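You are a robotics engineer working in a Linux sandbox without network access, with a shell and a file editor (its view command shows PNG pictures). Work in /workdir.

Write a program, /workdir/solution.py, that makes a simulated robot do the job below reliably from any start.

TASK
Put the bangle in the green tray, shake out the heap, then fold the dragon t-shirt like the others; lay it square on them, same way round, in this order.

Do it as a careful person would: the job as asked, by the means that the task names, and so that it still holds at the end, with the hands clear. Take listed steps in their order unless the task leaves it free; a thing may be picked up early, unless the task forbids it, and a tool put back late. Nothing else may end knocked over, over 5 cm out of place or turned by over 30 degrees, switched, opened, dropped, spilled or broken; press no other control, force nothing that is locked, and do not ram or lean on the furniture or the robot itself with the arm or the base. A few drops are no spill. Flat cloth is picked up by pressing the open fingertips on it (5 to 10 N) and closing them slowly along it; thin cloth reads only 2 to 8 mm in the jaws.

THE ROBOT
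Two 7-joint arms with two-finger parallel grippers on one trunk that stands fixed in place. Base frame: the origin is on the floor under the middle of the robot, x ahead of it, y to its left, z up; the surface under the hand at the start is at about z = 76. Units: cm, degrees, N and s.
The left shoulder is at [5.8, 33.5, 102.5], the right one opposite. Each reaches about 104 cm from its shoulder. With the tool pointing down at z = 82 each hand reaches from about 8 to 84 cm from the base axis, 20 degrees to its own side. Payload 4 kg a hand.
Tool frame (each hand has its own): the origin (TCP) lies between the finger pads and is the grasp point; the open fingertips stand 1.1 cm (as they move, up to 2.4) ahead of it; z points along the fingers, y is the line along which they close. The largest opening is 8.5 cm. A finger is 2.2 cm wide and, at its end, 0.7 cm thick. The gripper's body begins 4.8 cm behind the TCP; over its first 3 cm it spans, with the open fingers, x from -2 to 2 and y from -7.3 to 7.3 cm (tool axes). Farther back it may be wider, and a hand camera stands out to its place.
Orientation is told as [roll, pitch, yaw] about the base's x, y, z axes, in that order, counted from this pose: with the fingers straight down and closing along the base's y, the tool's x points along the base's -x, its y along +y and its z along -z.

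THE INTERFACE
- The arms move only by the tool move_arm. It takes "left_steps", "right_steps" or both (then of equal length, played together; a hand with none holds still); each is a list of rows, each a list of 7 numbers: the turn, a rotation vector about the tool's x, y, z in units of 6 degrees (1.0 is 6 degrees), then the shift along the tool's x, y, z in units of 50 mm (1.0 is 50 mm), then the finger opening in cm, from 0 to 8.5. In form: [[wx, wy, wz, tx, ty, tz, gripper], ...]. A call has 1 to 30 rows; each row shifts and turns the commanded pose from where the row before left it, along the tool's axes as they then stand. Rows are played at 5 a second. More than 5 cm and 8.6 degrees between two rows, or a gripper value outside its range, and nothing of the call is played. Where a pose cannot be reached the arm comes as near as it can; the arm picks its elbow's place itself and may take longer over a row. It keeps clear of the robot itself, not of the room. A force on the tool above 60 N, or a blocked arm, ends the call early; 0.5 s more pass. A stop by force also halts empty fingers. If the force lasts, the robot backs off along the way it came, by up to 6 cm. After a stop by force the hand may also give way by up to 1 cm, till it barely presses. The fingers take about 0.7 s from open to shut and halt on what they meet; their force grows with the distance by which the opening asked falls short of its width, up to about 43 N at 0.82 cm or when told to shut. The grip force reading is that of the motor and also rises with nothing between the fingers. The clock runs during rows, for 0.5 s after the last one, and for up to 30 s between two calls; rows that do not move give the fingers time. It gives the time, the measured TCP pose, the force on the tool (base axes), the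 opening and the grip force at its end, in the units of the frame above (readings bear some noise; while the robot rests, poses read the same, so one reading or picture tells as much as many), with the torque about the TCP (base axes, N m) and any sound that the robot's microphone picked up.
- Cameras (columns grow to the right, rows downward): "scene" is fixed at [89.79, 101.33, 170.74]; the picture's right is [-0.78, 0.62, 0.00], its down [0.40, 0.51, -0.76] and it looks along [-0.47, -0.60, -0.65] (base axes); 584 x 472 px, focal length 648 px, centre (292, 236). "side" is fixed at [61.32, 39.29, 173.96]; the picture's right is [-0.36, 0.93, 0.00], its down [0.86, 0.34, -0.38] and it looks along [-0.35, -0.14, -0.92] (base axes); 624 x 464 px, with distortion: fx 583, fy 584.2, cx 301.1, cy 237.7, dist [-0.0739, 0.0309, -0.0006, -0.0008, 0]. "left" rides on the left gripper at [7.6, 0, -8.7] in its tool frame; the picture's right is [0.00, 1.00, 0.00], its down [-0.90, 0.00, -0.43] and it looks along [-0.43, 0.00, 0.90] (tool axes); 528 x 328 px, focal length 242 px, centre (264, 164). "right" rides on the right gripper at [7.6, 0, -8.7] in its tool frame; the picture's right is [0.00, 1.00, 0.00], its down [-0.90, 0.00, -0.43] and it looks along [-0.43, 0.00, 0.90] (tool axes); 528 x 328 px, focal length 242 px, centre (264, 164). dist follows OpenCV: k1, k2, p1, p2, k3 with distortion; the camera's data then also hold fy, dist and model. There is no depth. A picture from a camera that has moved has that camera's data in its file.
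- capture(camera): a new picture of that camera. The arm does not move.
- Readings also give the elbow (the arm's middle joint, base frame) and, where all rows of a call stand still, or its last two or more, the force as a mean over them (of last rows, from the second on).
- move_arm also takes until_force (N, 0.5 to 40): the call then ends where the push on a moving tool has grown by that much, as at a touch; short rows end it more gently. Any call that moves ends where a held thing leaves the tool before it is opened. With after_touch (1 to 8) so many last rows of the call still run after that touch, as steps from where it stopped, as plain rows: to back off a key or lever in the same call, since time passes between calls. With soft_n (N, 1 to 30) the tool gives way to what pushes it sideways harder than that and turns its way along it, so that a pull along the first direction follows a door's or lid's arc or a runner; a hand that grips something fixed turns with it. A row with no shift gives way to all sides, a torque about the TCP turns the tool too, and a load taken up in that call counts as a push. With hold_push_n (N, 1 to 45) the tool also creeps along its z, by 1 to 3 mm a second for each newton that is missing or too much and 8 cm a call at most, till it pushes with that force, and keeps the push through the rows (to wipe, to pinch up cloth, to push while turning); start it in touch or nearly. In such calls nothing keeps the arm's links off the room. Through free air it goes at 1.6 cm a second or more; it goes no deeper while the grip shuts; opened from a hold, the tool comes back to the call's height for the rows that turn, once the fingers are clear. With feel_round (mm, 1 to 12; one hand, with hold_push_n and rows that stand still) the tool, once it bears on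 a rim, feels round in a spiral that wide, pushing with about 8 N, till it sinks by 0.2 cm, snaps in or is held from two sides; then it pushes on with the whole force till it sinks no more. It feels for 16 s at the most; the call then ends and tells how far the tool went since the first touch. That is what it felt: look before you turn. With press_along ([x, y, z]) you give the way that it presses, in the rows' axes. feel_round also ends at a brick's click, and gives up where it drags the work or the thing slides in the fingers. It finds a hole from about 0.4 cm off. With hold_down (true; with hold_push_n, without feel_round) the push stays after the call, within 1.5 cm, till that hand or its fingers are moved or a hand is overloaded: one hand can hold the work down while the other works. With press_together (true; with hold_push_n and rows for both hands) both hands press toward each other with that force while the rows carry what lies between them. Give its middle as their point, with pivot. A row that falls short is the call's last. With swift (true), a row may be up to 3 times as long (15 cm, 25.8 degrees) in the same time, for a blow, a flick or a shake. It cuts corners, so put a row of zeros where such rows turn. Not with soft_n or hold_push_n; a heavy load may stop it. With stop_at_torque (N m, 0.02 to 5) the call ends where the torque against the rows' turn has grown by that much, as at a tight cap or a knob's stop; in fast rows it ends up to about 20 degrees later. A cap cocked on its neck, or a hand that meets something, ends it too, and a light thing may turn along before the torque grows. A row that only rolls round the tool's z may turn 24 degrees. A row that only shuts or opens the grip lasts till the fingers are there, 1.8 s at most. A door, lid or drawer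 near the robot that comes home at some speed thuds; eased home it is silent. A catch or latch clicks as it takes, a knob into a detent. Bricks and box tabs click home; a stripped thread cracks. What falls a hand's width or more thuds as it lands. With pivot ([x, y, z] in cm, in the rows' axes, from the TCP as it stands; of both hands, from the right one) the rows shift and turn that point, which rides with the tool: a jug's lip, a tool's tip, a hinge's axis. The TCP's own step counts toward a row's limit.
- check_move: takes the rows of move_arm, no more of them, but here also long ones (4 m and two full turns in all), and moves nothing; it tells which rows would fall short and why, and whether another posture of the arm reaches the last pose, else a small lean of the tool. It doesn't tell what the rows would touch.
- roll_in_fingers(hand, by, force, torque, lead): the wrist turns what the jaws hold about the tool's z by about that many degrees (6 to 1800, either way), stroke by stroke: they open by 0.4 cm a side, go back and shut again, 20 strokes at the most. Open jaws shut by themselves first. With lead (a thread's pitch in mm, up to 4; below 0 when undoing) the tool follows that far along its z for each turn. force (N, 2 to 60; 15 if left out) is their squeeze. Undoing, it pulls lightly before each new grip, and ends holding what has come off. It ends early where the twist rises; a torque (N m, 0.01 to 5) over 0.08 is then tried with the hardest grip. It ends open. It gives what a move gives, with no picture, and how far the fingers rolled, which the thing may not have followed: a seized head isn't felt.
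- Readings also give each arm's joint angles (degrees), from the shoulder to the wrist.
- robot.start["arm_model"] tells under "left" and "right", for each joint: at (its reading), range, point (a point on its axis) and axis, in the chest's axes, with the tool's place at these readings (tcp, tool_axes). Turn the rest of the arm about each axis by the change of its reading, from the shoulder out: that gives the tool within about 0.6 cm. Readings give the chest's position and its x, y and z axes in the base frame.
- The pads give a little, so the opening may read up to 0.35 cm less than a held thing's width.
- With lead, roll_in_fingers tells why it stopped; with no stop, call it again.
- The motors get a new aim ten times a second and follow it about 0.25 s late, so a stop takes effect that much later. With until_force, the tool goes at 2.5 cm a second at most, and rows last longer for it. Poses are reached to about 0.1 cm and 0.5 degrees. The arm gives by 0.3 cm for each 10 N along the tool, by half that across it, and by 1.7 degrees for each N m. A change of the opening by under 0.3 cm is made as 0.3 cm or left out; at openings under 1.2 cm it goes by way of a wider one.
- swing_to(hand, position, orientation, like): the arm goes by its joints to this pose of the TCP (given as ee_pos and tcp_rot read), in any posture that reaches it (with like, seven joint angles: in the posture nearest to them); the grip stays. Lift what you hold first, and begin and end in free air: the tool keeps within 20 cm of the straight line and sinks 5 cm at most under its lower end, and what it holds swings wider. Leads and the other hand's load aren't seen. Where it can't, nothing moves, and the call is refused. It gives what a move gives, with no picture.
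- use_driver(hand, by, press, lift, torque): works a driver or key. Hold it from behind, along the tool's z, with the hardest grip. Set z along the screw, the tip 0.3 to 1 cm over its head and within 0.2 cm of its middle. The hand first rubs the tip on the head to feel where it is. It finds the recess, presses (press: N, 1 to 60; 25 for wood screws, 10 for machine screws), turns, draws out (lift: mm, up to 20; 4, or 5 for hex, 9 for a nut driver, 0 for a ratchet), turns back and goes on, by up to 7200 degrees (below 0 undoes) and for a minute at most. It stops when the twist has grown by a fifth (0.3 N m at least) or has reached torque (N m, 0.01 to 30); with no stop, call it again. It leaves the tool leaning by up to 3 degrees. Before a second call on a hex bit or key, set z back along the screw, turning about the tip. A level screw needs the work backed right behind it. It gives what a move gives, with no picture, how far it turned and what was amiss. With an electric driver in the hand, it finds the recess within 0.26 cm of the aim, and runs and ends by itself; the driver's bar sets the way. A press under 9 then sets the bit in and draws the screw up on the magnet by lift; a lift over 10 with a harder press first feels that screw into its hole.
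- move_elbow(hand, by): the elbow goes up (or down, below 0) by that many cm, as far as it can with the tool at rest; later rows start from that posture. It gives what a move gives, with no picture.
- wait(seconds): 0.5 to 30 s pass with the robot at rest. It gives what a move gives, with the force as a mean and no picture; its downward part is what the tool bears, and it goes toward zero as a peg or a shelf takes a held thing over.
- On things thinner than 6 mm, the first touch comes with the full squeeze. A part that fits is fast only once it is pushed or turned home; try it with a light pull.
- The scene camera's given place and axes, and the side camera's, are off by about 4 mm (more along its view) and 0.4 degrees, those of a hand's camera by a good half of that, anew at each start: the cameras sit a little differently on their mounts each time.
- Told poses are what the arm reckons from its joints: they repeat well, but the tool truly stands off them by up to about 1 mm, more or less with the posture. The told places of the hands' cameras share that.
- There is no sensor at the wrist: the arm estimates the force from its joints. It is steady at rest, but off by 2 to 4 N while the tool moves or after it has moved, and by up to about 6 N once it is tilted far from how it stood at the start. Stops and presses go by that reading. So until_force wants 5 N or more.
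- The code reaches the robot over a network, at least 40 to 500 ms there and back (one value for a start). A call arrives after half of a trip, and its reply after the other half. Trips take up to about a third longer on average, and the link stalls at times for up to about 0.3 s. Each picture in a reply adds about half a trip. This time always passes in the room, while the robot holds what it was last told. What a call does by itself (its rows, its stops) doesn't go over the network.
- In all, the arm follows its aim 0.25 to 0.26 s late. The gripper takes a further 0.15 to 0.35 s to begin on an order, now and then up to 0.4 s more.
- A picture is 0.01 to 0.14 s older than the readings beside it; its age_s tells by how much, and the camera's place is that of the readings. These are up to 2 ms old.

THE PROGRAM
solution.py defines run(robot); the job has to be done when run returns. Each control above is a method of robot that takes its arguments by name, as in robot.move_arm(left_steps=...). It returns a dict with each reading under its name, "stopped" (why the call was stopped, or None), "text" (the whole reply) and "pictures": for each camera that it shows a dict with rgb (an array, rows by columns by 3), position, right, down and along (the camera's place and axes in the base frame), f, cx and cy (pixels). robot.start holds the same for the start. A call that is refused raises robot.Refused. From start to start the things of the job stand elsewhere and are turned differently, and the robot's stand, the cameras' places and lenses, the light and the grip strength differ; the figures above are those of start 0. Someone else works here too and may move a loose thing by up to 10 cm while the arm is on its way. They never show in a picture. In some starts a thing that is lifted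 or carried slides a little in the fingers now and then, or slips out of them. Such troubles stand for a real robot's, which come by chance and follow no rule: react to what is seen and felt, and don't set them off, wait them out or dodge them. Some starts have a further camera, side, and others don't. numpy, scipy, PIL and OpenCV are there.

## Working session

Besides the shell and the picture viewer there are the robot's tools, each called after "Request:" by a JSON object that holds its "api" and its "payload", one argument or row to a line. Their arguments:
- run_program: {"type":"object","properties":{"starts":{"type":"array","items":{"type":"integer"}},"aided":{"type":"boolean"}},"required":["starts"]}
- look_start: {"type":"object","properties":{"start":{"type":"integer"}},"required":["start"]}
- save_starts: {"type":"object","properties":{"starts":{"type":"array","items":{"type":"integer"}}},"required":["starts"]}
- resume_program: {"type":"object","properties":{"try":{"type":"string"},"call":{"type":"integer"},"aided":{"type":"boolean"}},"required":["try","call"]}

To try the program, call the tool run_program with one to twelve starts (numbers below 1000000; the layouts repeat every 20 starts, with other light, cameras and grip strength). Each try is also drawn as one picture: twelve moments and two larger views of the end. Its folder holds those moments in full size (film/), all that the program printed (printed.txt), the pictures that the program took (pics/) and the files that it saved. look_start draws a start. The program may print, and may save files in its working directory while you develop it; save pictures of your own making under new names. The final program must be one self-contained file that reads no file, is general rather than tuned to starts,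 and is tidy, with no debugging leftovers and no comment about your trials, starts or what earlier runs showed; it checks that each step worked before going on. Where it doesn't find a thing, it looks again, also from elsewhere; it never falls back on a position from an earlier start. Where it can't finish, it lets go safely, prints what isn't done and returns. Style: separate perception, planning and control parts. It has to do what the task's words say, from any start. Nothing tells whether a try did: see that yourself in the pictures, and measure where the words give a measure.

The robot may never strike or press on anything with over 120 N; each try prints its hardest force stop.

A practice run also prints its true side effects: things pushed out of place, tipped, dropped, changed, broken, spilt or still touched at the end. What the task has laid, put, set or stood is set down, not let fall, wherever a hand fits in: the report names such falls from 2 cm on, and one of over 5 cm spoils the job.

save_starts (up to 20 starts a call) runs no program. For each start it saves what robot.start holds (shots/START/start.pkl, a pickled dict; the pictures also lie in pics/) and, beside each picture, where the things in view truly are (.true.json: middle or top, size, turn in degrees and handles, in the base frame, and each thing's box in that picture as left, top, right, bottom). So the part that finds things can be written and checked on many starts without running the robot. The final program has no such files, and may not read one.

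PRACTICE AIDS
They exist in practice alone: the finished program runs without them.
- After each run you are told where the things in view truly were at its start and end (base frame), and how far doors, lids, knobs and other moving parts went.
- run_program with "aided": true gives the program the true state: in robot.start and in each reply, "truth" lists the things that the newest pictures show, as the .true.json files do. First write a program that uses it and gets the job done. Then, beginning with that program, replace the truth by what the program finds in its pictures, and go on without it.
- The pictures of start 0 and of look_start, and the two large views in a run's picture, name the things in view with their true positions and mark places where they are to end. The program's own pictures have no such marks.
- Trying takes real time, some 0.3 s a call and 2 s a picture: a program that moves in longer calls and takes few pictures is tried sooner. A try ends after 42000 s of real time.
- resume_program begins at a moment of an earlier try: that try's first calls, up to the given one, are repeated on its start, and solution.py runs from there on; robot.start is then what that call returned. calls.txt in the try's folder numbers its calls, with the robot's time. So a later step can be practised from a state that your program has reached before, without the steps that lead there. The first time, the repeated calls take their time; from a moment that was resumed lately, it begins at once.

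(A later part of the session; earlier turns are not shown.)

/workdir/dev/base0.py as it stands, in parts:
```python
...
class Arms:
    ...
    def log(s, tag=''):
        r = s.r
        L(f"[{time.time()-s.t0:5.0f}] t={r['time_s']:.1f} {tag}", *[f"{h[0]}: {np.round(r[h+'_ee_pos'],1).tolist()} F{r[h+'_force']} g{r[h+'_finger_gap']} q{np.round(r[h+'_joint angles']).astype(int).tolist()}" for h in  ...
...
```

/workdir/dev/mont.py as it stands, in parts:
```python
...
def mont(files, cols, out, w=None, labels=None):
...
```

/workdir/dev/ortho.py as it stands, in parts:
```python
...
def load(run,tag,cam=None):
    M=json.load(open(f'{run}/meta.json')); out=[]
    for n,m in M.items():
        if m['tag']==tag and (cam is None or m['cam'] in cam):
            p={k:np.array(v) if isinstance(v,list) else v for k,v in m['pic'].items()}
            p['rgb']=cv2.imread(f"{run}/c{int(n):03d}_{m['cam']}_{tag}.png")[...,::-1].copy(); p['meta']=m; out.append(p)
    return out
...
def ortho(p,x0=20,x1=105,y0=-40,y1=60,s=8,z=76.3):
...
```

Request:
{"api": "run_program", "payload": {
  "starts": [0,1,2,3,4,5,6,7,8,9],
  "aided": true
}}

```text
start 0: the program ran to its end; ended at 59 s after 21 calls; force stops 0; side effects: none; picture: runs/005_start0/film.png
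truly, at the start (base frame, cm): bangle middle [41.4, 37.2, 77.1], turned -179.0 degrees; bangle tray top [36.5, 56.5, 76.5], turned -107.0 degrees; dragon t-shirt middle [46.4, 10.1, 80.3], its own corners (two of the hem, then the upper outer ends) [[52.7, 19.8, 76.2], [47.8, 15.6, 76.1], [35.2, 17.0, 77.1], [44.2, 17.5, 76.1]], the middle of its top edge [40.4, 5.3, 78.3], 13% lying open; green tray middle [36.5, 56.5, 77.2], turned -107.0 degrees
truly, at the end (base frame, cm): bangle middle [41.4, 37.2, 77.1], turned -179.0 degrees; bangle tray top [36.5, 56.5, 76.5], turned -107.0 degrees; dragon t-shirt middle [46.4, 10.1, 80.3], its own corners (two of the hem, then the upper outer ends) [[52.7, 19.8, 76.2], [47.8, 15.6, 76.1], [35.2, 17.0, 77.1], [44.2, 17.5, 76.1]], the middle of its top edge [40.4, 5.3, 78.3], 13% lying open
truly, parts that move: laptop lid turns from 0 (shut) to 125 (open) degrees: 110.1 at the start, 110.1 to 110.1 on the way, 110.1 at the end

start 1: the program ran to its end; ended at 58 s after 21 calls; force stops 0; side effects: none; picture: runs/005_start1/film.png
truly, at the start (base frame, cm): bangle middle [39.7, 31.4, 77.1], turned -147.0 degrees; bangle tray top [42.3, 47.5, 76.5], turned -78.0 degrees; dragon t-shirt middle [44.7, -1.3, 80.3], its own corners (two of the hem, then the upper outer ends) [[51.8, -10.5, 76.2], [49.4, -4.5, 76.1], [54.8, 7.0, 77.1], [52.4, -1.7, 76.1]], the middle of its top edge [42.1, 5.9, 78.3], 13% lying open; green tray middle [42.3, 47.5, 77.2], turned -78.0 degrees
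truly, at the end (base frame, cm): bangle middle [39.7, 31.4, 77.1], turned -147.0 degrees; bangle tray top [42.3, 47.5, 76.5], turned -78.0 degrees; dragon t-shirt middle [44.7, -1.3, 80.3], its own corners (two of the hem, then the upper outer ends) [[51.8, -10.5, 76.2], [49.4, -4.5, 76.1], [54.8, 7.0, 77.1], [52.4, -1.7, 76.1]], the middle of its top edge [42.1, 5.9, 78.3], 13% lying open
truly, parts that move: lint roller's sticky roll turns from 0 (shut) to 360 (open) degrees: 0 at the start, 0 to 0 on the way, 0 at the end; laptop lid turns from 0 (shut) to 125 (open) degrees: 110.1 at the start, 110.1 to 110.1 on the way, 110.1 at the end

start 2: the program ran to its end; ended at 43 s after 19 calls; force stops 0; side effects: none; picture: runs/005_start2/film.png
truly, at the start (base frame, cm): bangle middle [48.6, 28.5, 77.1], turned 141.0 degrees; bangle tray top [52.2, 44.7, 76.5], turned -118.0 degrees; dragon t-shirt middle [53.8, 0.7, 80.3], its own corners (two of the hem, then the upper outer ends) [[43.0, -3.5, 76.2], [49.4, -2.9, 76.1], [58.9, -11.4, 77.1], [51.2, -6.6, 76.1]], the middle of its top edge [61.5, 1.1, 78.3], 13% lying open; green tray middle [52.2, 44.7, 77.2], turned -118.0 degrees
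truly, at the end (base frame, cm): bangle middle [48.6, 28.5, 77.1], turned 141.0 degrees; bangle tray top [52.2, 44.7, 76.5], turned -118.0 degrees; dragon t-shirt middle [53.8, 0.7, 80.3], its own corners (two of the hem, then the upper outer ends) [[43.0, -3.5, 76.2], [49.4, -2.9, 76.1], [58.9, -11.4, 77.1], [51.2, -6.6, 76.1]], the middle of its top edge [61.5, 1.1, 78.3], 13% lying open
truly, parts that move: laptop lid turns from 0 (shut) to 125 (open) degrees: 110.1 at the start, 110.1 to 110.1 on the way, 110.1 at the end

start 3: the program ran to its end; ended at 58 s after 21 calls; force stops 0; side effects: none; picture: runs/005_start3/film.png
truly, at the start (base frame, cm): bangle middle [41.0, 24.8, 77.1], turned -82.0 degrees; bangle tray top [47.1, 46.7, 76.5], turned -56.0 degrees; dragon t-shirt middle [48.7, 0.5, 80.3], its own corners (two of the hem, then the upper outer ends) [[38.7, -5.2, 76.2], [44.9, -3.7, 76.1], [55.5, -10.7, 77.1], [47.2, -7.1, 76.1]], the middle of its top edge [56.3, 2.1, 78.3], 13% lying open; green tray middle [47.1, 46.7, 77.2], turned -56.0 degrees
truly, at the end (base frame, cm): bangle middle [41.0, 24.8, 77.1], turned -82.0 degrees; bangle tray top [47.1, 46.7, 76.5], turned -56.0 degrees; dragon t-shirt middle [48.7, 0.5, 80.3], its own corners (two of the hem, then the upper outer ends) [[38.7, -5.2, 76.2], [44.9, -3.7, 76.1], [55.5, -10.7, 77.1], [47.2, -7.1, 76.1]], the middle of its top edge [56.3, 2.1, 78.3], 13% lying open
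truly, parts that move: laptop lid turns from 0 (shut) to 125 (open) degrees: 110.1 at the start, 110.1 to 110.1 on the way, 110.1 at the end

start 4: the program ran to its end; ended at 36 s after 16 calls; force stops 0; side effects: none; picture: runs/005_start4/film.png
truly, at the start (base frame, cm): bangle middle [52.0, 33.5, 77.1], turned -34.0 degrees; bangle tray top [45.8, 52.0, 76.5], turned -84.0 degrees; dragon t-shirt middle [56.2, 4.3, 80.3], its own corners (two of the hem, then the upper outer ends) [[67.0, 8.4, 76.2], [60.6, 7.9, 76.1], [51.2, 16.4, 77.1], [58.8, 11.6, 76.1]], the middle of its top edge [48.5, 3.9, 78.3], 13% lying open; green tray middle [45.8, 52.0, 77.2], turned -84.0 degrees
truly, at the end (base frame, cm): bangle middle [52.0, 33.5, 77.1], turned -34.0 degrees; bangle tray top [45.8, 52.0, 76.5], turned -84.0 degrees; dragon t-shirt middle [56.2, 4.3, 80.3], its own corners (two of the hem, then the upper outer ends) [[67.0, 8.4, 76.2], [60.6, 7.9, 76.1], [51.2, 16.4, 77.1], [58.8, 11.6, 76.1]], the middle of its top edge [48.5, 3.9, 78.3], 13% lying open
truly, parts that move: laptop lid turns from 0 (shut) to 125 (open) degrees: 110.1 at the start, 110.1 to 110.1 on the way, 110.1 at the end

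start 5: the program ran to its end; ended at 40 s after 19 calls; force stops 0; side effects: none; picture: runs/005_start5/film.png
truly, at the start (base frame, cm): bangle middle [43.1, 33.0, 77.1], turned -71.0 degrees; bangle tray top [39.9, 52.0, 76.5], turned -75.0 degrees; dragon t-shirt middle [48.8, 5.5, 80.3], its own corners (two of the hem, then the upper outer ends) [[38.5, 0.1, 76.2], [44.8, 1.4, 76.1], [55.2, -5.9, 77.1], [47.0, -2.0, 76.1]], the middle of its top edge [56.3, 6.9, 78.3], 13% lying open; green tray middle [39.9, 52.0, 77.2], turned -75.0 degrees
truly, at the end (base frame, cm): bangle middle [43.1, 33.0, 77.1], turned -71.0 degrees; bangle tray top [39.9, 52.0, 76.5], turned -75.0 degrees; dragon t-shirt middle [48.8, 5.5, 80.3], its own corners (two of the hem, then the upper outer ends) [[38.5, 0.1, 76.2], [44.8, 1.4, 76.1], [55.2, -5.9, 77.1], [47.0, -2.0, 76.1]], the middle of its top edge [56.3, 6.9, 78.3], 13% lying open
truly, parts that move: laptop lid turns from 0 (shut) to 125 (open) degrees: 110.1 at the start, 110.1 to 110.1 on the way, 110.1 at the end

start 6: the program ran to its end; ended at 41 s after 19 calls; force stops 0; side effects: none; picture: runs/005_start6/film.png
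truly, at the start (base frame, cm): bangle middle [43.0, 24.1, 77.1], turned -15.0 degrees; bangle tray top [34.7, 47.1, 76.5], turned -113.0 degrees; dragon t-shirt middle [44.6, -0.1, 80.1], its own corners (two of the hem, then the upper outer ends) [[43.5, 14.1, 76.2], [46.3, 0.5, 76.1], [34.3, 4.9, 76.3], [49.2, 9.3, 76.1]], the middle of its top edge [49.1, -13.4, 76.9], 13% lying open; green tray middle [34.7, 47.1, 77.2], turned -113.0 degrees
truly, at the end (base frame, cm): bangle middle [43.0, 24.1, 77.1], turned -15.0 degrees; bangle tray top [34.7, 47.1, 76.5], turned -113.0 degrees; dragon t-shirt middle [44.6, -0.1, 80.1], its own corners (two of the hem, then the upper outer ends) [[43.5, 14.1, 76.2], [46.3, 0.5, 76.1], [34.3, 4.9, 76.3], [49.2, 9.3, 76.1]], the middle of its top edge [49.1, -13.4, 76.9], 13% lying open
truly, parts that move: laptop lid turns from 0 (shut) to 125 (open) degrees: 110.1 at the start, 110.1 to 110.1 on the way, 110.1 at the end

start 7: the program ran to its end; ended at 39 s after 19 calls; force stops 0; side effects: none; picture: runs/005_start7/film.png
truly, at the start (base frame, cm): bangle middle [53.5, 35.2, 77.1], turned 133.0 degrees; bangle tray top [55.8, 50.3, 76.5], turned -114.0 degrees; dragon t-shirt middle [60.1, 8.6, 80.3], its own corners (two of the hem, then the upper outer ends) [[69.6, 2.0, 76.2], [65.6, 7.0, 76.1], [67.3, 19.6, 77.1], [67.6, 10.6, 76.1]], the middle of its top edge [55.4, 14.7, 78.3], 13% lying open; green tray middle [55.8, 50.3, 77.2], turned -114.0 degrees
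truly, at the end (base frame, cm): bangle middle [53.5, 35.2, 77.1], turned 133.0 degrees; bangle tray top [55.8, 50.3, 76.5], turned -114.0 degrees; dragon t-shirt middle [60.1, 8.6, 80.3], its own corners (two of the hem, then the upper outer ends) [[69.6, 2.0, 76.2], [65.6, 7.0, 76.1], [67.3, 19.6, 77.1], [67.6, 10.6, 76.1]], the middle of its top edge [55.4, 14.7, 78.3], 13% lying open
truly, parts that move: laptop lid turns from 0 (shut) to 125 (open) degrees: 110.1 at the start, 110.1 to 110.1 on the way, 110.1 at the end

start 8: the program ran to its end; ended at 56 s after 21 calls; force stops 0; side effects: none; picture: runs/005_start8/film.png
truly, at the start (base frame, cm): bangle middle [58.9, 44.7, 77.1], turned -161.0 degrees; bangle tray top [55.6, 68.0, 76.5], turned -99.0 degrees; dragon t-shirt middle [58.7, 15.4, 80.3], its own corners (two of the hem, then the upper outer ends) [[49.0, 9.0, 76.2], [55.2, 10.9, 76.1], [66.2, 4.6, 77.1], [57.7, 7.8, 76.1]], the middle of its top edge [66.1, 17.5, 78.3], 13% lying open; green tray middle [55.6, 68.0, 77.2], turned -99.0 degrees
truly, at the end (base frame, cm): bangle middle [58.9, 44.7, 77.1], turned -161.0 degrees; bangle tray top [55.6, 68.0, 76.5], turned -99.0 degrees; dragon t-shirt middle [58.7, 15.4, 80.3], its own corners (two of the hem, then the upper outer ends) [[49.0, 9.0, 76.2], [55.2, 10.9, 76.1], [66.2, 4.6, 77.1], [57.7, 7.8, 76.1]], the middle of its top edge [66.1, 17.5, 78.3], 13% lying open
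truly, parts that move: laptop lid turns from 0 (shut) to 125 (open) degrees: 110.1 at the start, 110.1 to 110.1 on the way, 110.1 at the end

start 9: the program ran to its end; ended at 37 s after 19 calls; force stops 0; side effects: none; picture: runs/005_start9/film.png
truly, at the start (base frame, cm): bangle middle [45.5, 31.7, 77.1], turned -83.0 degrees; bangle tray top [40.7, 48.7, 76.5], turned -106.0 degrees; dragon t-shirt middle [50.4, 6.3, 80.3], its own corners (two of the hem, then the upper outer ends) [[44.2, 16.0, 76.2], [46.0, 9.9, 76.1], [39.6, -1.0, 77.1], [42.8, 7.4, 76.1]], the middle of its top edge [52.4, -1.2, 78.3], 13% lying open; green tray middle [40.7, 48.7, 77.2], turned -106.0 degrees
truly, at the end (base frame, cm): bangle middle [45.5, 31.7, 77.1], turned -83.0 degrees; bangle tray top [40.7, 48.7, 76.5], turned -106.0 degrees; dragon t-shirt middle [50.4, 6.3, 80.3], its own corners (two of the hem, then the upper outer ends) [[44.2, 16.0, 76.2], [46.0, 9.9, 76.1], [39.6, -1.0, 77.1], [42.8, 7.4, 76.1]], the middle of its top edge [52.4, -1.2, 78.3], 13% lying open
truly, parts that move: laptop lid turns from 0 (shut) to 125 (open) degrees: 110.1 at the start, 110.1 to 110.1 on the way, 110.1 at the end
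```

Request:
{"api": "run_program", "payload": {
  "starts": [10,11,12,13,14,15,16,17,18,19],
  "aided": true
}}

```text
start 10: the program ran to its end; ended at 58 s after 21 calls; force stops 0; side effects: none; picture: runs/006_start10/film.png
truly, at the start (base frame, cm): bangle middle [40.0, 30.9, 77.1], turned -105.0 degrees; bangle tray top [30.8, 49.7, 76.5], turned -85.0 degrees; dragon t-shirt middle [45.3, 5.1, 80.1], its own corners (two of the hem, then the upper outer ends) [[47.9, -8.9, 76.2], [43.8, 4.3, 76.1], [56.2, 1.2, 76.3], [41.7, -4.7, 76.1]], the middle of its top edge [39.6, 17.9, 76.9], 13% lying open; green tray middle [30.8, 49.7, 77.2], turned -85.0 degrees
truly, at the end (base frame, cm): bangle middle [40.0, 30.9, 77.1], turned -105.0 degrees; bangle tray top [30.8, 49.7, 76.5], turned -85.0 degrees; dragon t-shirt middle [45.3, 5.1, 80.1], its own corners (two of the hem, then the upper outer ends) [[47.9, -8.9, 76.2], [43.8, 4.3, 76.1], [56.2, 1.2, 76.3], [41.7, -4.7, 76.1]], the middle of its top edge [39.6, 17.9, 76.9], 13% lying open
truly, parts that move: laptop lid turns from 0 (shut) to 125 (open) degrees: 110.1 at the start, 110.1 to 110.1 on the way, 110.1 at the end

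start 11: the program ran to its end; ended at 62 s after 21 calls; force stops 0; side effects: none; picture: runs/006_start11/film.png
truly, at the start (base frame, cm): bangle middle [42.7, 30.5, 77.1], turned 54.0 degrees; bangle tray top [39.7, 57.3, 76.5], turned -76.0 degrees; dragon t-shirt middle [44.6, 5.0, 80.1], its own corners (two of the hem, then the upper outer ends) [[49.5, 18.4, 76.2], [46.4, 4.9, 76.1], [37.3, 13.9, 76.3], [52.7, 11.7, 76.1]], the middle of its top edge [43.2, -8.8, 76.9], 13% lying open; green tray middle [39.7, 57.3, 77.2], turned -76.0 degrees
truly, at the end (base frame, cm): bangle middle [42.7, 30.5, 77.1], turned 54.0 degrees; bangle tray top [39.7, 57.3, 76.5], turned -76.0 degrees; dragon t-shirt middle [44.6, 5.0, 80.1], its own corners (two of the hem, then the upper outer ends) [[49.5, 18.4, 76.2], [46.4, 4.9, 76.1], [37.3, 13.9, 76.3], [52.7, 11.7, 76.1]], the middle of its top edge [43.2, -8.8, 76.9], 13% lying open
truly, parts that move: laptop lid turns from 0 (shut) to 125 (open) degrees: 110.1 at the start, 110.1 to 110.1 on the way, 110.1 at the end

start 12: the program ran to its end; ended at 61 s after 21 calls; force stops 0; side effects: none; picture: runs/006_start12/film.png
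truly, at the start (base frame, cm): bangle middle [55.9, 40.8, 77.1], turned -77.0 degrees; bangle tray top [54.0, 60.3, 76.5], turned -76.0 degrees; dragon t-shirt middle [59.7, 15.2, 80.1], its own corners (two of the hem, then the upper outer ends) [[70.4, 24.6, 76.2], [61.2, 14.3, 76.1], [57.5, 26.5, 76.3], [70.0, 17.1, 76.1]], the middle of its top edge [51.7, 3.7, 76.9], 13% lying open; folded orange t-shirt middle [54.8, -30.3, 78.9], turned 1.0 degrees
truly, at the end (base frame, cm): bangle middle [55.9, 40.8, 77.1], turned -77.0 degrees; bangle tray top [54.0, 60.3, 76.5], turned -76.0 degrees; dragon t-shirt middle [59.7, 15.2, 80.1], its own corners (two of the hem, then the upper outer ends) [[70.4, 24.6, 76.2], [61.2, 14.3, 76.1], [57.5, 26.5, 76.3], [70.0, 17.1, 76.1]], the middle of its top edge [51.7, 3.7, 76.9], 13% lying open
truly, parts that move: laptop lid turns from 0 (shut) to 125 (open) degrees: 110.1 at the start, 110.1 to 110.1 on the way, 110.1 at the end

start 13: the program ran to its end; ended at 39 s after 19 calls; force stops 0; side effects: none; picture: runs/006_start13/film.png
truly, at the start (base frame, cm): bangle middle [52.5, 37.5, 77.1], turned -148.0 degrees; bangle tray top [54.4, 57.7, 76.5], turned -90.0 degrees; dragon t-shirt middle [61.3, 9.5, 80.3], its own corners (two of the hem, then the upper outer ends) [[71.4, 15.1, 76.2], [65.1, 13.7, 76.1], [54.5, 20.7, 77.1], [62.8, 17.0, 76.1]], the middle of its top edge [53.7, 7.9, 78.3], 13% lying open; green tray middle [54.4, 57.7, 77.2], turned -90.0 degrees
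truly, at the end (base frame, cm): bangle middle [52.5, 37.5, 77.1], turned -148.0 degrees; bangle tray top [54.4, 57.7, 76.5], turned -90.0 degrees; dragon t-shirt middle [61.3, 9.5, 80.3], its own corners (two of the hem, then the upper outer ends) [[71.4, 15.1, 76.2], [65.1, 13.7, 76.1], [54.5, 20.7, 77.1], [62.8, 17.0, 76.1]], the middle of its top edge [53.7, 7.9, 78.3], 13% lying open
truly, parts that move: laptop lid turns from 0 (shut) to 125 (open) degrees: 110.1 at the start, 110.1 to 110.1 on the way, 110.1 at the end

start 14: the program ran to its end; ended at 64 s after 21 calls; force stops 0; side effects: none; picture: runs/006_start14/film.png
truly, at the start (base frame, cm): bangle middle [58.0, 29.4, 77.1], turned -168.0 degrees; bangle tray top [55.2, 55.8, 76.5], turned -91.0 degrees; dragon t-shirt middle [60.2, 5.3, 80.1], its own corners (two of the hem, then the upper outer ends) [[70.3, -4.7, 76.2], [59.4, 3.7, 76.1], [71.3, 8.3, 76.3], [62.9, -4.8, 76.1]], the middle of its top edge [48.2, 12.4, 76.9], 13% lying open; green tray middle [55.2, 55.8, 77.2], turned -91.0 degrees
truly, at the end (base frame, cm): bangle middle [58.0, 29.4, 77.1], turned -168.0 degrees; bangle tray top [55.2, 55.8, 76.5], turned -91.0 degrees; dragon t-shirt middle [60.2, 5.3, 80.1], its own corners (two of the hem, then the upper outer ends) [[70.3, -4.7, 76.2], [59.4, 3.7, 76.1], [71.3, 8.3, 76.3], [62.9, -4.8, 76.1]], the middle of its top edge [48.2, 12.4, 76.9], 13% lying open
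truly, parts that move: laptop lid turns from 0 (shut) to 125 (open) degrees: 110.1 at the start, 110.1 to 110.1 on the way, 110.1 at the end

start 15: the program ran to its end; ended at 63 s after 21 calls; force stops 0; side effects: none; picture: runs/006_start15/film.png
truly, at the start (base frame, cm): bangle middle [38.5, 37.6, 77.1], turned 179.0 degrees; bangle tray top [45.9, 55.6, 76.5], turned -71.0 degrees; dragon t-shirt middle [51.1, 4.2, 80.3], its own corners (two of the hem, then the upper outer ends) [[62.2, 7.5, 76.2], [55.8, 7.5, 76.1], [47.1, 16.7, 77.1], [54.3, 11.2, 76.1]], the middle of its top edge [43.4, 4.4, 78.3], 13% lying open; green tray middle [45.9, 55.6, 77.2], turned -71.0 degrees
truly, at the end (base frame, cm): bangle middle [38.5, 37.6, 77.1], turned 179.0 degrees; bangle tray top [45.9, 55.6, 76.5], turned -71.0 degrees; dragon t-shirt middle [51.1, 4.2, 80.3], its own corners (two of the hem, then the upper outer ends) [[62.2, 7.5, 76.2], [55.8, 7.5, 76.1], [47.1, 16.7, 77.1], [54.3, 11.2, 76.1]], the middle of its top edge [43.4, 4.4, 78.3], 13% lying open
truly, parts that move: laptop lid turns from 0 (shut) to 125 (open) degrees: 110.1 at the start, 110.1 to 110.1 on the way, 110.1 at the end

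start 16: the program ran to its end; ended at 42 s after 19 calls; force stops 0; side effects: none; picture: runs/006_start16/film.png
truly, at the start (base frame, cm): bangle middle [37.0, 31.1, 77.1], turned 31.0 degrees; bangle tray top [37.0, 46.6, 76.5], turned -91.0 degrees; dragon t-shirt middle [44.9, -0.4, 80.1], its own corners (two of the hem, then the upper outer ends) [[32.3, 6.3, 76.2], [45.2, 1.4, 76.1], [35.1, -6.4, 76.3], [39.4, 8.5, 76.1]], the middle of its top edge [58.5, -3.7, 76.9], 13% lying open; green tray middle [37.0, 46.6, 77.2], turned -91.0 degrees
truly, at the end (base frame, cm): bangle middle [37.0, 31.1, 77.1], turned 31.0 degrees; bangle tray top [37.0, 46.6, 76.5], turned -91.0 degrees; dragon t-shirt middle [44.9, -0.4, 80.1], its own corners (two of the hem, then the upper outer ends) [[32.3, 6.3, 76.2], [45.2, 1.4, 76.1], [35.1, -6.4, 76.3], [39.4, 8.5, 76.1]], the middle of its top edge [58.5, -3.7, 76.9], 13% lying open
truly, parts that move: laptop lid turns from 0 (shut) to 125 (open) degrees: 110.1 at the start, 110.1 to 110.1 on the way, 110.1 at the end

start 17: the program ran to its end; ended at 37 s after 16 calls; force stops 0; side effects: none; picture: runs/006_start17/film.png
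truly, at the start (base frame, cm): bangle middle [54.8, 28.9, 77.1], turned 83.0 degrees; bangle tray top [51.3, 48.0, 76.5], turned -79.0 degrees; dragon t-shirt middle [60.0, 0.4, 80.1], its own corners (two of the hem, then the upper outer ends) [[74.1, -1.5, 76.2], [60.3, -1.4, 76.1], [67.1, 9.4, 76.3], [68.2, -6.1, 76.1]], the middle of its top edge [46.1, -1.2, 76.9], 13% lying open; green tray middle [51.3, 48.0, 77.2], turned -79.0 degrees
truly, at the end (base frame, cm): bangle middle [54.8, 28.9, 77.1], turned 83.0 degrees; bangle tray top [51.3, 48.0, 76.5], turned -79.0 degrees; dragon t-shirt middle [60.0, 0.4, 80.1], its own corners (two of the hem, then the upper outer ends) [[74.1, -1.5, 76.2], [60.3, -1.4, 76.1], [67.1, 9.4, 76.3], [68.2, -6.1, 76.1]], the middle of its top edge [46.1, -1.2, 76.9], 13% lying open
truly, parts that move: laptop lid turns from 0 (shut) to 125 (open) degrees: 110.1 at the start, 110.1 to 110.1 on the way, 110.1 at the end

start 18: the program ran to its end; ended at 65 s after 21 calls; force stops 0; side effects: none; picture: runs/006_start18/film.png
truly, at the start (base frame, cm): bangle middle [58.4, 25.7, 77.1], turned 75.0 degrees; bangle tray top [50.1, 43.4, 76.5], turned -77.0 degrees; dragon t-shirt middle [59.0, -5.9, 80.3], its own corners (two of the hem, then the upper outer ends) [[59.7, -17.5, 76.2], [61.1, -11.2, 76.1], [72.0, -4.7, 77.1], [65.2, -10.6, 76.1]], the middle of its top edge [60.9, 1.5, 78.3], 13% lying open; green tray middle [50.1, 43.4, 77.2], turned -77.0 degrees
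truly, at the end (base frame, cm): bangle middle [58.4, 25.7, 77.1], turned 75.0 degrees; bangle tray top [50.1, 43.4, 76.5], turned -77.0 degrees; dragon t-shirt middle [59.0, -5.9, 80.3], its own corners (two of the hem, then the upper outer ends) [[59.7, -17.5, 76.2], [61.1, -11.2, 76.1], [72.0, -4.7, 77.1], [65.2, -10.6, 76.1]], the middle of its top edge [60.9, 1.5, 78.3], 13% lying open

start 19: the program ran to its end; ended at 59 s after 21 calls; force stops 0; side effects: none; picture: runs/006_start19/film.png
truly, at the start (base frame, cm): bangle middle [34.6, 47.9, 77.1], turned -143.0 degrees; bangle tray top [33.0, 63.5, 76.5], turned -110.0 degrees; dragon t-shirt middle [45.0, 15.4, 80.1], its own corners (two of the hem, then the upper outer ends) [[59.1, 13.3, 76.2], [45.2, 13.6, 76.1], [52.2, 24.4, 76.3], [53.1, 8.8, 76.1]], the middle of its top edge [31.1, 14.0, 76.9], 13% lying open; green tray middle [33.0, 63.5, 77.2], turned -110.0 degrees; folded orange t-shirt middle [39.3, -31.3, 78.9], turned 0.0 degrees; folded green t-shirt middle [39.7, -30.4, 76.9], turned -1.0 degrees
truly, at the end (base frame, cm): bangle middle [34.6, 47.9, 77.1], turned -143.0 degrees; bangle tray top [33.0, 63.5, 76.5], turned -110.0 degrees; dragon t-shirt middle [45.0, 15.4, 80.1], its own corners (two of the hem, then the upper outer ends) [[59.1, 13.3, 76.2], [45.2, 13.6, 76.1], [52.2, 24.4, 76.3], [53.1, 8.8, 76.1]], the middle of its top edge [31.1, 14.0, 76.9], 13% lying open
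truly, parts that move: laptop lid turns from 0 (shut) to 125 (open) degrees: 110.1 at the start, 110.1 to 110.1 on the way, 110.1 at the end; lint roller's sticky roll turns from 0 (shut) to 360 (open) degrees: 0 at the start, 0 to 0 on the way, 0 at the end
```

```bash
cd /workdir; grep -h wall runs/005_start0/log.txt runs/006_start10/log.txt; for s in 005_start0 005_start2 005_start4; do echo == $s; grep -v cap runs/$s/log.txt | sed -E 's/ F\[[^]]*\]//g; s/ g8\.[0-9]*//g' | cut -c1-260; done; grep -l "\[28" runs/00[56]*/log.txt; grep -c "out of reach" runs/00[56]*/log.txt | grep -v ":0"
```

```text
wall 1798719844.9379804
wall 1798719958.336785
wall 1798720073.7714655
wall 1798720181.2367132
== 005_start0
wall 1798719844.9379804
[   14] t=7.5 swing l: [54.9, 33.0, 134.9] q[-6, 16, -11, 35, 5, 104, -2] r: [45.3, 8.1, 106.2] q[48, 37, 5, 51, -3, 92, 136] 
[   30] t=16.1 swing l: [54.9, 33.0, 134.9] q[-6, 16, -11, 35, 5, 104, -2] r: [54.9, -13.0, 134.9] q[33, 27, 19, 16, -1, 114, -19] 
['bangle', 'bangle tray', 'dragon t-shirt', 'green tray']
[   39] t=19.8  l: [54.9, 33.0, 134.9] q[-6, 16, -11, 35, 5, 104, -2] r: [37.9, -37.9, 123.8] q[26, -18, 24, 90, 8, 82, -1] 
rows 6 {'left': [42, 46, 96], 'right': [42, -12, 96]}
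[   46] t=22.8  l: [42.1, 45.8, 96.0] q[-16, 16, 4, 105, -1, 59, -69] r: [42.0, -12.1, 96.1] q[37, 19, 10, 100, -4, 61, 64] 
rows 5 {'left': [38, 46, 115], 'right': [38, -12, 115]}
[   50] t=25.2  l: [38.0, 46.1, 115.0] q[-17, 4, 6, 83, 0, 93, -67] r: [38.1, -12.0, 115.0] q[39, 9, 8, 77, -1, 93, 58] 
rows 4 {'left': [38, 46, 130], 'right': [38, -12, 130]}
[   53] t=26.7  l: [38.0, 45.9, 130.0] q[-16, -2, 6, 62, 0, 104, -68] r: [38.1, -12.0, 130.0] q[39, 4, 6, 56, 0, 105, 57] 
rows 3 {'left': [38, 46, 140], 'right': [38, -12, 140]}
[   56] t=28.1  l: [37.9, 46.0, 140.1] q[-15, -5, 6, 50, 1, 104, -68] r: [37.9, -12.0, 140.0] q[38, 0, 6, 46, -1, 104, 57] 
rows 16 {'left': [[60, 46, 108], [90, 46, 102]], 'right': [[60, -12, 108], [90, -6, 102]]}
[   63] t=32.7  l: [89.9, 46.1, 101.9] q[-8, 57, 4, 30, -4, 57, -80] r: [90.2, -6.0, 102.3] q[20, 60, 12, 28, -13, 51, 76] 
rows 7 {'left': [98, 46, 128], 'right': [98, -12, 128]}
[   68] t=34.9  l: [98.0, 45.9, 128.1] q[-7, 50, 4, 28, -6, 27, -79] r: [97.9, -12.0, 128.0] q[15, 51, 8, 30, -12, 20, 83] 
rows 7 {'left': [70, 46, 140], 'right': [70, -12, 140]}
[   72] t=37.8  l: [70.2, 46.0, 139.9] q[-10, 24, 6, 27, -4, 80, -77] r: [70.0, -12.0, 140.1] q[23, 24, 13, 30, -9, 74, 75] 
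shake [0, 0, 6]
[   78] t=41.8  l: [70.1, 45.9, 140.1] q[-10, 24, 4, 27, -3, 80, -78] r: [70.0, -11.9, 140.0] q[22, 24, 11, 30, -8, 74, 74] 
shake [8, 0, 0]
[   85] t=45.3  l: [70.1, 45.9, 140.0] q[-10, 25, 4, 27, -3, 80, -78] r: [70.0, -11.9, 140.1] q[23, 24, 14, 30, -10, 74, 75] 
shake [12, 0, 0]
[   95] t=50.3  l: [70.1, 46.0, 140.0] q[-10, 24, 5, 27, -4, 80, -77] r: [70.0, -11.9, 140.1] q[23, 24, 14, 30, -10, 74, 75] 
flick 12
[  100] t=52.7  l: [70.1, 46.0, 140.1] q[-10, 24, 6, 27, -4, 80, -77] r: [69.9, -11.9, 140.1] q[23, 24, 12, 30, -8, 74, 74] 
flick 20
[  105] t=55.6  l: [70.0, 46.0, 140.1] q[-10, 24, 6, 27, -5, 80, -77] r: [70.0, -11.8, 140.1] q[22, 25, 10, 29, -7, 75, 74] 
[  112] t=58.7  l: [55.0, 33.0, 134.8] q[-11, 16, -22, 35, 10, 104, -4] r: [55.0, -13.0, 134.8] q[36, 27, 28, 18, -7, 113, -17] 
wall 1798719958.336785
== 005_start2
wall 1798719887.0479517
[   12] t=8.0 swing l: [54.9, 33.0, 134.9] q[-6, 16, -12, 36, 5, 103, -2] r: [37.5, -2.2, 106.1] q[41, 18, -4, 82, 1, 80, 135] 
[   26] t=16.7 swing l: [54.9, 33.0, 134.8] q[-6, 16, -12, 36, 5, 103, -2] r: [54.8, -13.0, 134.9] q[33, 27, 16, 16, 1, 114, -19] 
['bangle', 'bangle tray', 'dragon t-shirt', 'green tray']
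[   33] t=21.2  l: [54.9, 33.0, 134.8] q[-6, 16, -12, 36, 5, 103, -2] r: [38.0, -37.8, 123.8] q[25, -18, 23, 90, 8, 81, -1] 
rows 5 {'left': [52, 25, 100], 'right': [76, -5, 100]}
[   39] t=24.8  l: [51.9, 25.0, 100.0] q[0, 25, -14, 85, 6, 72, -15] r: [75.9, -5.1, 100.2] q[26, 55, 17, 31, -15, 78, -17] 
rows 5 {'left': [52, 17, 100], 'right': [76, 17, 100]}
[   44] t=27.6  l: [52.0, 17.1, 100.1] q[10, 27, -15, 80, 7, 73, -25] r: [75.9, 17.0, 99.8] q[39, 60, 18, 29, -19, 57, -30] 
rows 6 {'left': [50, 10, 122], 'right': [74, 10, 122]}
[   49] t=30.2  l: [50.0, 10.0, 121.9] q[20, 24, -15, 45, 7, 105, -31] r: [74.0, 10.0, 121.9] q[37, 43, 19, 29, -16, 64, -28] 
rows 7 {'left': [35, -18, 122], 'right': [59, -18, 122]}
[   55] t=33.2  l: [36.1, -15.8, 122.1] q[53, 32, -16, 32, 10, 103, -62] r: [59.2, -18.0, 121.8] q[24, 29, 21, 37, -12, 104, -10]  left hand out of reach, approached as far as the arm can: row 7 (row 7: the arm would meet the other arm; short by 2.4 cm and 1.0
rows 9 {'left': [35, -46, 95], 'right': [59, -46, 95]}
[   59] t=34.4  l: [36.1, -17.9, 120.3] q[55, 35, -16, 30, 11, 103, -63] r: [59.1, -21.1, 118.9] q[21, 30, 21, 41, -12, 103, -6]  left hand out of reach, approached as far as the arm can: row 1 (row 1: the arm would meet the other arm; short by 1.8 cm and 0.0 
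rows 11 {'left': [35, -55, 87], 'right': [59, -55, 87]}
[   61] t=35.4  l: [36.1, -18.1, 120.0] q[55, 36, -16, 30, 11, 102, -63] r: [59.1, -24.2, 116.0] q[18, 31, 21, 44, -12, 103, -3]  left hand out of reach, approached as far as the arm can: row 1 (row 1: the arm would meet the other arm; short by 4.1 cm and 1.0 
rows 9 {'left': [35, -57, 117], 'right': [59, -57, 117]}
[   65] t=37.0  l: [35.9, -20.6, 119.8] q[56, 37, -15, 29, 11, 100, -64] r: [59.1, -27.9, 116.1] q[14, 30, 21, 45, -12, 102, 1]  left hand out of reach, approached as far as the arm can: row 1 (row 1: the arm would meet the other arm; short by 1.9 cm and 2.0 d
rows 6 {'left': [50, 25, 125], 'right': [55, -15, 125]}
[   69] t=39.8  l: [50.1, 24.8, 125.0] q[4, 16, -11, 51, 4, 104, -13] r: [55.0, -15.2, 125.1] q[28, 25, 19, 38, -10, 106, -15] 
[   73] t=41.9  l: [54.9, 33.0, 134.9] q[-4, 16, -8, 36, 3, 103, -1] r: [54.8, -13.0, 134.8] q[34, 26, 22, 18, -2, 112, -18] 
wall 1798719962.2538173
== 005_start4
wall 1798719844.7980962
[   14] t=8.4 swing l: [54.9, 32.9, 134.9] q[-5, 16, -10, 35, 5, 104, -2] r: [37.6, 1.9, 109.2] q[50, 22, 4, 71, -2, 87, 134] 
[   30] t=16.8 swing l: [54.9, 33.0, 134.9] q[-5, 16, -10, 35, 5, 104, -2] r: [54.9, -13.0, 134.9] q[32, 27, 15, 16, 2, 114, -19] 
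['bangle', 'bangle tray', 'dragon t-shirt', 'green tray']
[   37] t=20.2  l: [54.9, 33.1, 134.9] q[-5, 16, -10, 35, 5, 104, -2] r: [38.0, -37.8, 123.9] q[25, -18, 23, 90, 8, 82, -1] 
rows 5 {'left': [76, 45, 100], 'right': [52, 15, 100]}
[   43] t=23.5  l: [76.0, 44.8, 100.0] q[-12, 55, -9, 28, 8, 87, 7] r: [51.8, 14.9, 99.9] q[46, 54, 1, 30, 0, 95, -6] 
rows 7 {'left': [76, 45, 90], 'right': [52, 45, 92]}
[   48] t=25.7  l: [76.0, 45.0, 90.0] q[-12, 64, -8, 28, 8, 85, 8] r: [51.9, 45.0, 92.0] q[60, 68, 1, 28, -1, 43, -19] 
rows 7 {'left': [76, 20, 104], 'right': [52, 20, 104]}
[   54] t=28.6  l: [76.0, 20.1, 104.1] q[6, 52, -18, 30, 15, 85, -15] r: [52.0, 20.1, 103.9] q[49, 51, 0, 29, 0, 88, -9] 
rows 7 {'left': [76, -8, 100], 'right': [52, -8, 100]}
[   58] t=31.8  l: [76.0, -8.0, 100.0] q[24, 60, -31, 28, 30, 68, -38] r: [52.0, -7.8, 100.2] q[30, 31, 2, 72, -1, 76, 12] 
rows 6 {'left': [50, 25, 125], 'right': [55, -15, 125]}
[   64] t=34.5  l: [49.9, 25.0, 124.8] q[-14, 18, -41, 52, 15, 105, -20] r: [55.1, -15.2, 124.9] q[21, 24, 2, 39, -1, 104, 21] 
[   68] t=35.9  l: [54.8, 33.1, 134.8] q[-18, 18, -39, 35, 19, 104, -8] r: [54.8, -13.0, 134.9] q[34, 27, 22, 17, -3, 113, -18] 
wall 1798719913.8913748
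runs/005_start1/log.txt
runs/005_start2/log.txt
runs/005_start8/log.txt
runs/006_start12/log.txt
runs/006_start14/log.txt
runs/006_start15/log.txt
runs/006_start19/log.txt
runs/005_start2/log.txt:4
runs/005_start5/log.txt:4
runs/005_start6/log.txt:4
runs/005_start7/log.txt:4
runs/005_start9/log.txt:4
runs/006_start13/log.txt:4
runs/006_start16/log.txt:4
```

```bash
cd /workdir
grep -v cap runs/005_start1/log.txt | sed -E 's/ F\[[^]]*\]//g; s/ g8\.[0-9]*//g' | cut -c1-200 | sed -n 7,16p
python3 - <<'E'
import sys; sys.path.insert(0,'dev')
from ortho import *
ims=[]
for s in range(20):
    r=f'runs/00{5+s//10}_start{s}'
    P=load(r,'ref')
    I=[];W=[]
    for p in P:
        m=np.ones((328,528,3),np.uint8)*255
        for sg in (1,-1):
            poly=np.array([(88,190),(122,190),(160,245),(265,280),(265,330),(120,330),(95,290),(85,235)]); poly[:,0]=264+sg*poly[:,0]
            cv2.fillPoly(m,[poly],(0,0,0))
        I.append(ortho(p,15,110,-75,85,s=2,z=76).astype(float)); W.append(ortho({**p,'rgb':m,'meta':{}},15,110,-75,85,s=2,z=76)[...,1:2]>250)
    im=np.where(W[0]&((np.arange(320)<190)[None,:,None]|~W[1]),I[0],I[1]*W[1]).astype(np.uint8)
    ims.append(im)
mont(ims,5,'tmp/m.png',None,list(range(20)))
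E
```

```text
[   42] t=21.8  l: [42.3, 46.2, 96.0] q[-13, 16, 9, 105, -3, 59, -67] r: [42.0, -12.3, 95.9] q[37, 20, 10, 100, -4, 62, 64] 
rows 6 {'left': [28, 46, 115], 'right': [28, -12, 115]}
[   47] t=24.3  l: [28.0, 46.1, 115.1] q[-16, -8, 12, 95, 2, 93, -62] r: [28.0, -11.9, 114.9] q[46, -1, 2, 89, 0, 93, 46] 
rows 4 {'left': [28, 46, 130], 'right': [28, -12, 130]}
[   50] t=25.7  l: [28.0, 46.0, 130.0] q[-15, -15, 9, 73, 4, 105, -65] r: [28.0, -12.0, 130.0] q[45, -7, 1, 67, 0, 105, 46] 
rows 3 {'left': [28, 46, 140], 'right': [28, -12, 140]}
[   52] t=27.0  l: [28.0, 46.0, 140.0] q[-15, -18, 5, 60, 7, 105, -65] r: [28.0, -12.0, 140.0] q[48, -11, 3, 56, 2, 104, 45] 
rows 17 {'left': [[60, 46, 108], [90, 46, 102]], 'right': [[60, -12, 108], [90, -6, 102]]}
[   62] t=31.7  l: [90.1, 46.2, 102.2] q[-7, 57, 7, 29, -8, 58, -79] r: [90.0, -5.7, 102.2] q[21, 59, 12, 30, -14, 50, 76] 
rows 7 {'left': [98, 46, 128], 'right': [98, -12, 128]}
```

View /workdir/tmp/m.png

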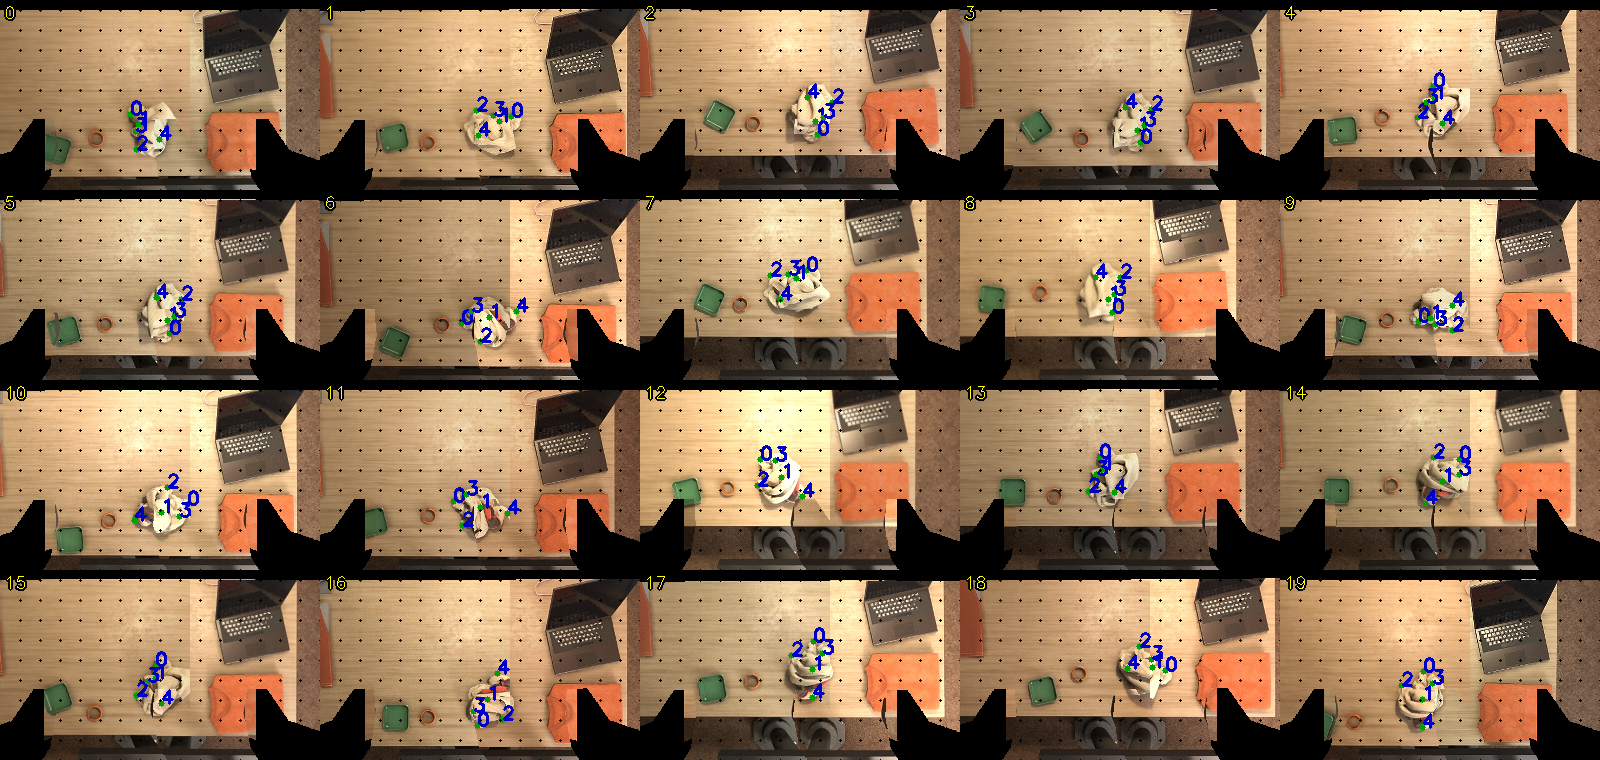

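```bash
cd /workdir; python3 - <<'E'
import sys; sys.path.insert(0,'dev')
from ortho import *
ims=[]
for s in (1,3,5,11,16,7):
    r=f'runs/004_start{s}'
    a=load(r,'survey',['left'])[0]; b=load(r,'diag',['left'])[0]
    for p in (a,b): p['meta']={}
    A,B=[np.log(cv2.GaussianBlur(ortho(p,20,110,-40,60,s=3).astype(np.float32),(0,0),1.2)+4) for p in (a,b)]
    D=B-A; ok=(A.min(2)>4)&(B.min(2)>4)
    from scipy.stats import mode
    m=np.median(D[ok],0)
    for _ in range(5): m=np.median(D[ok&(np.abs(D-m).max(2)<.06)],0)
    D-=m; print(s,m.round(3))
    f=lambda x:cv2.applyColorMap(np.clip(128+x*128,0,255).astype(np.uint8),cv2.COLORMAP_TURBO)
    ims+=[ortho(b,20,110,-40,60,s=3),f(D[...,0]/.5),f((D[...,0]-D[...,2])/.25),f((D[...,1]-D[...,2])/.15),f((B[...,1]-B[...,2]-np.median((B[...,1]-B[...,2])[ok]))/.15)]
mont(ims,5,'tmp/m.png')
E
```

```text
1 [0.115 0.112 0.109]
3 [0.061 0.059 0.057]
5 [0.02  0.017 0.014]
11 [-0.02  -0.022 -0.024]
16 [0.044 0.042 0.037]
7 [0.028 0.025 0.021]
```

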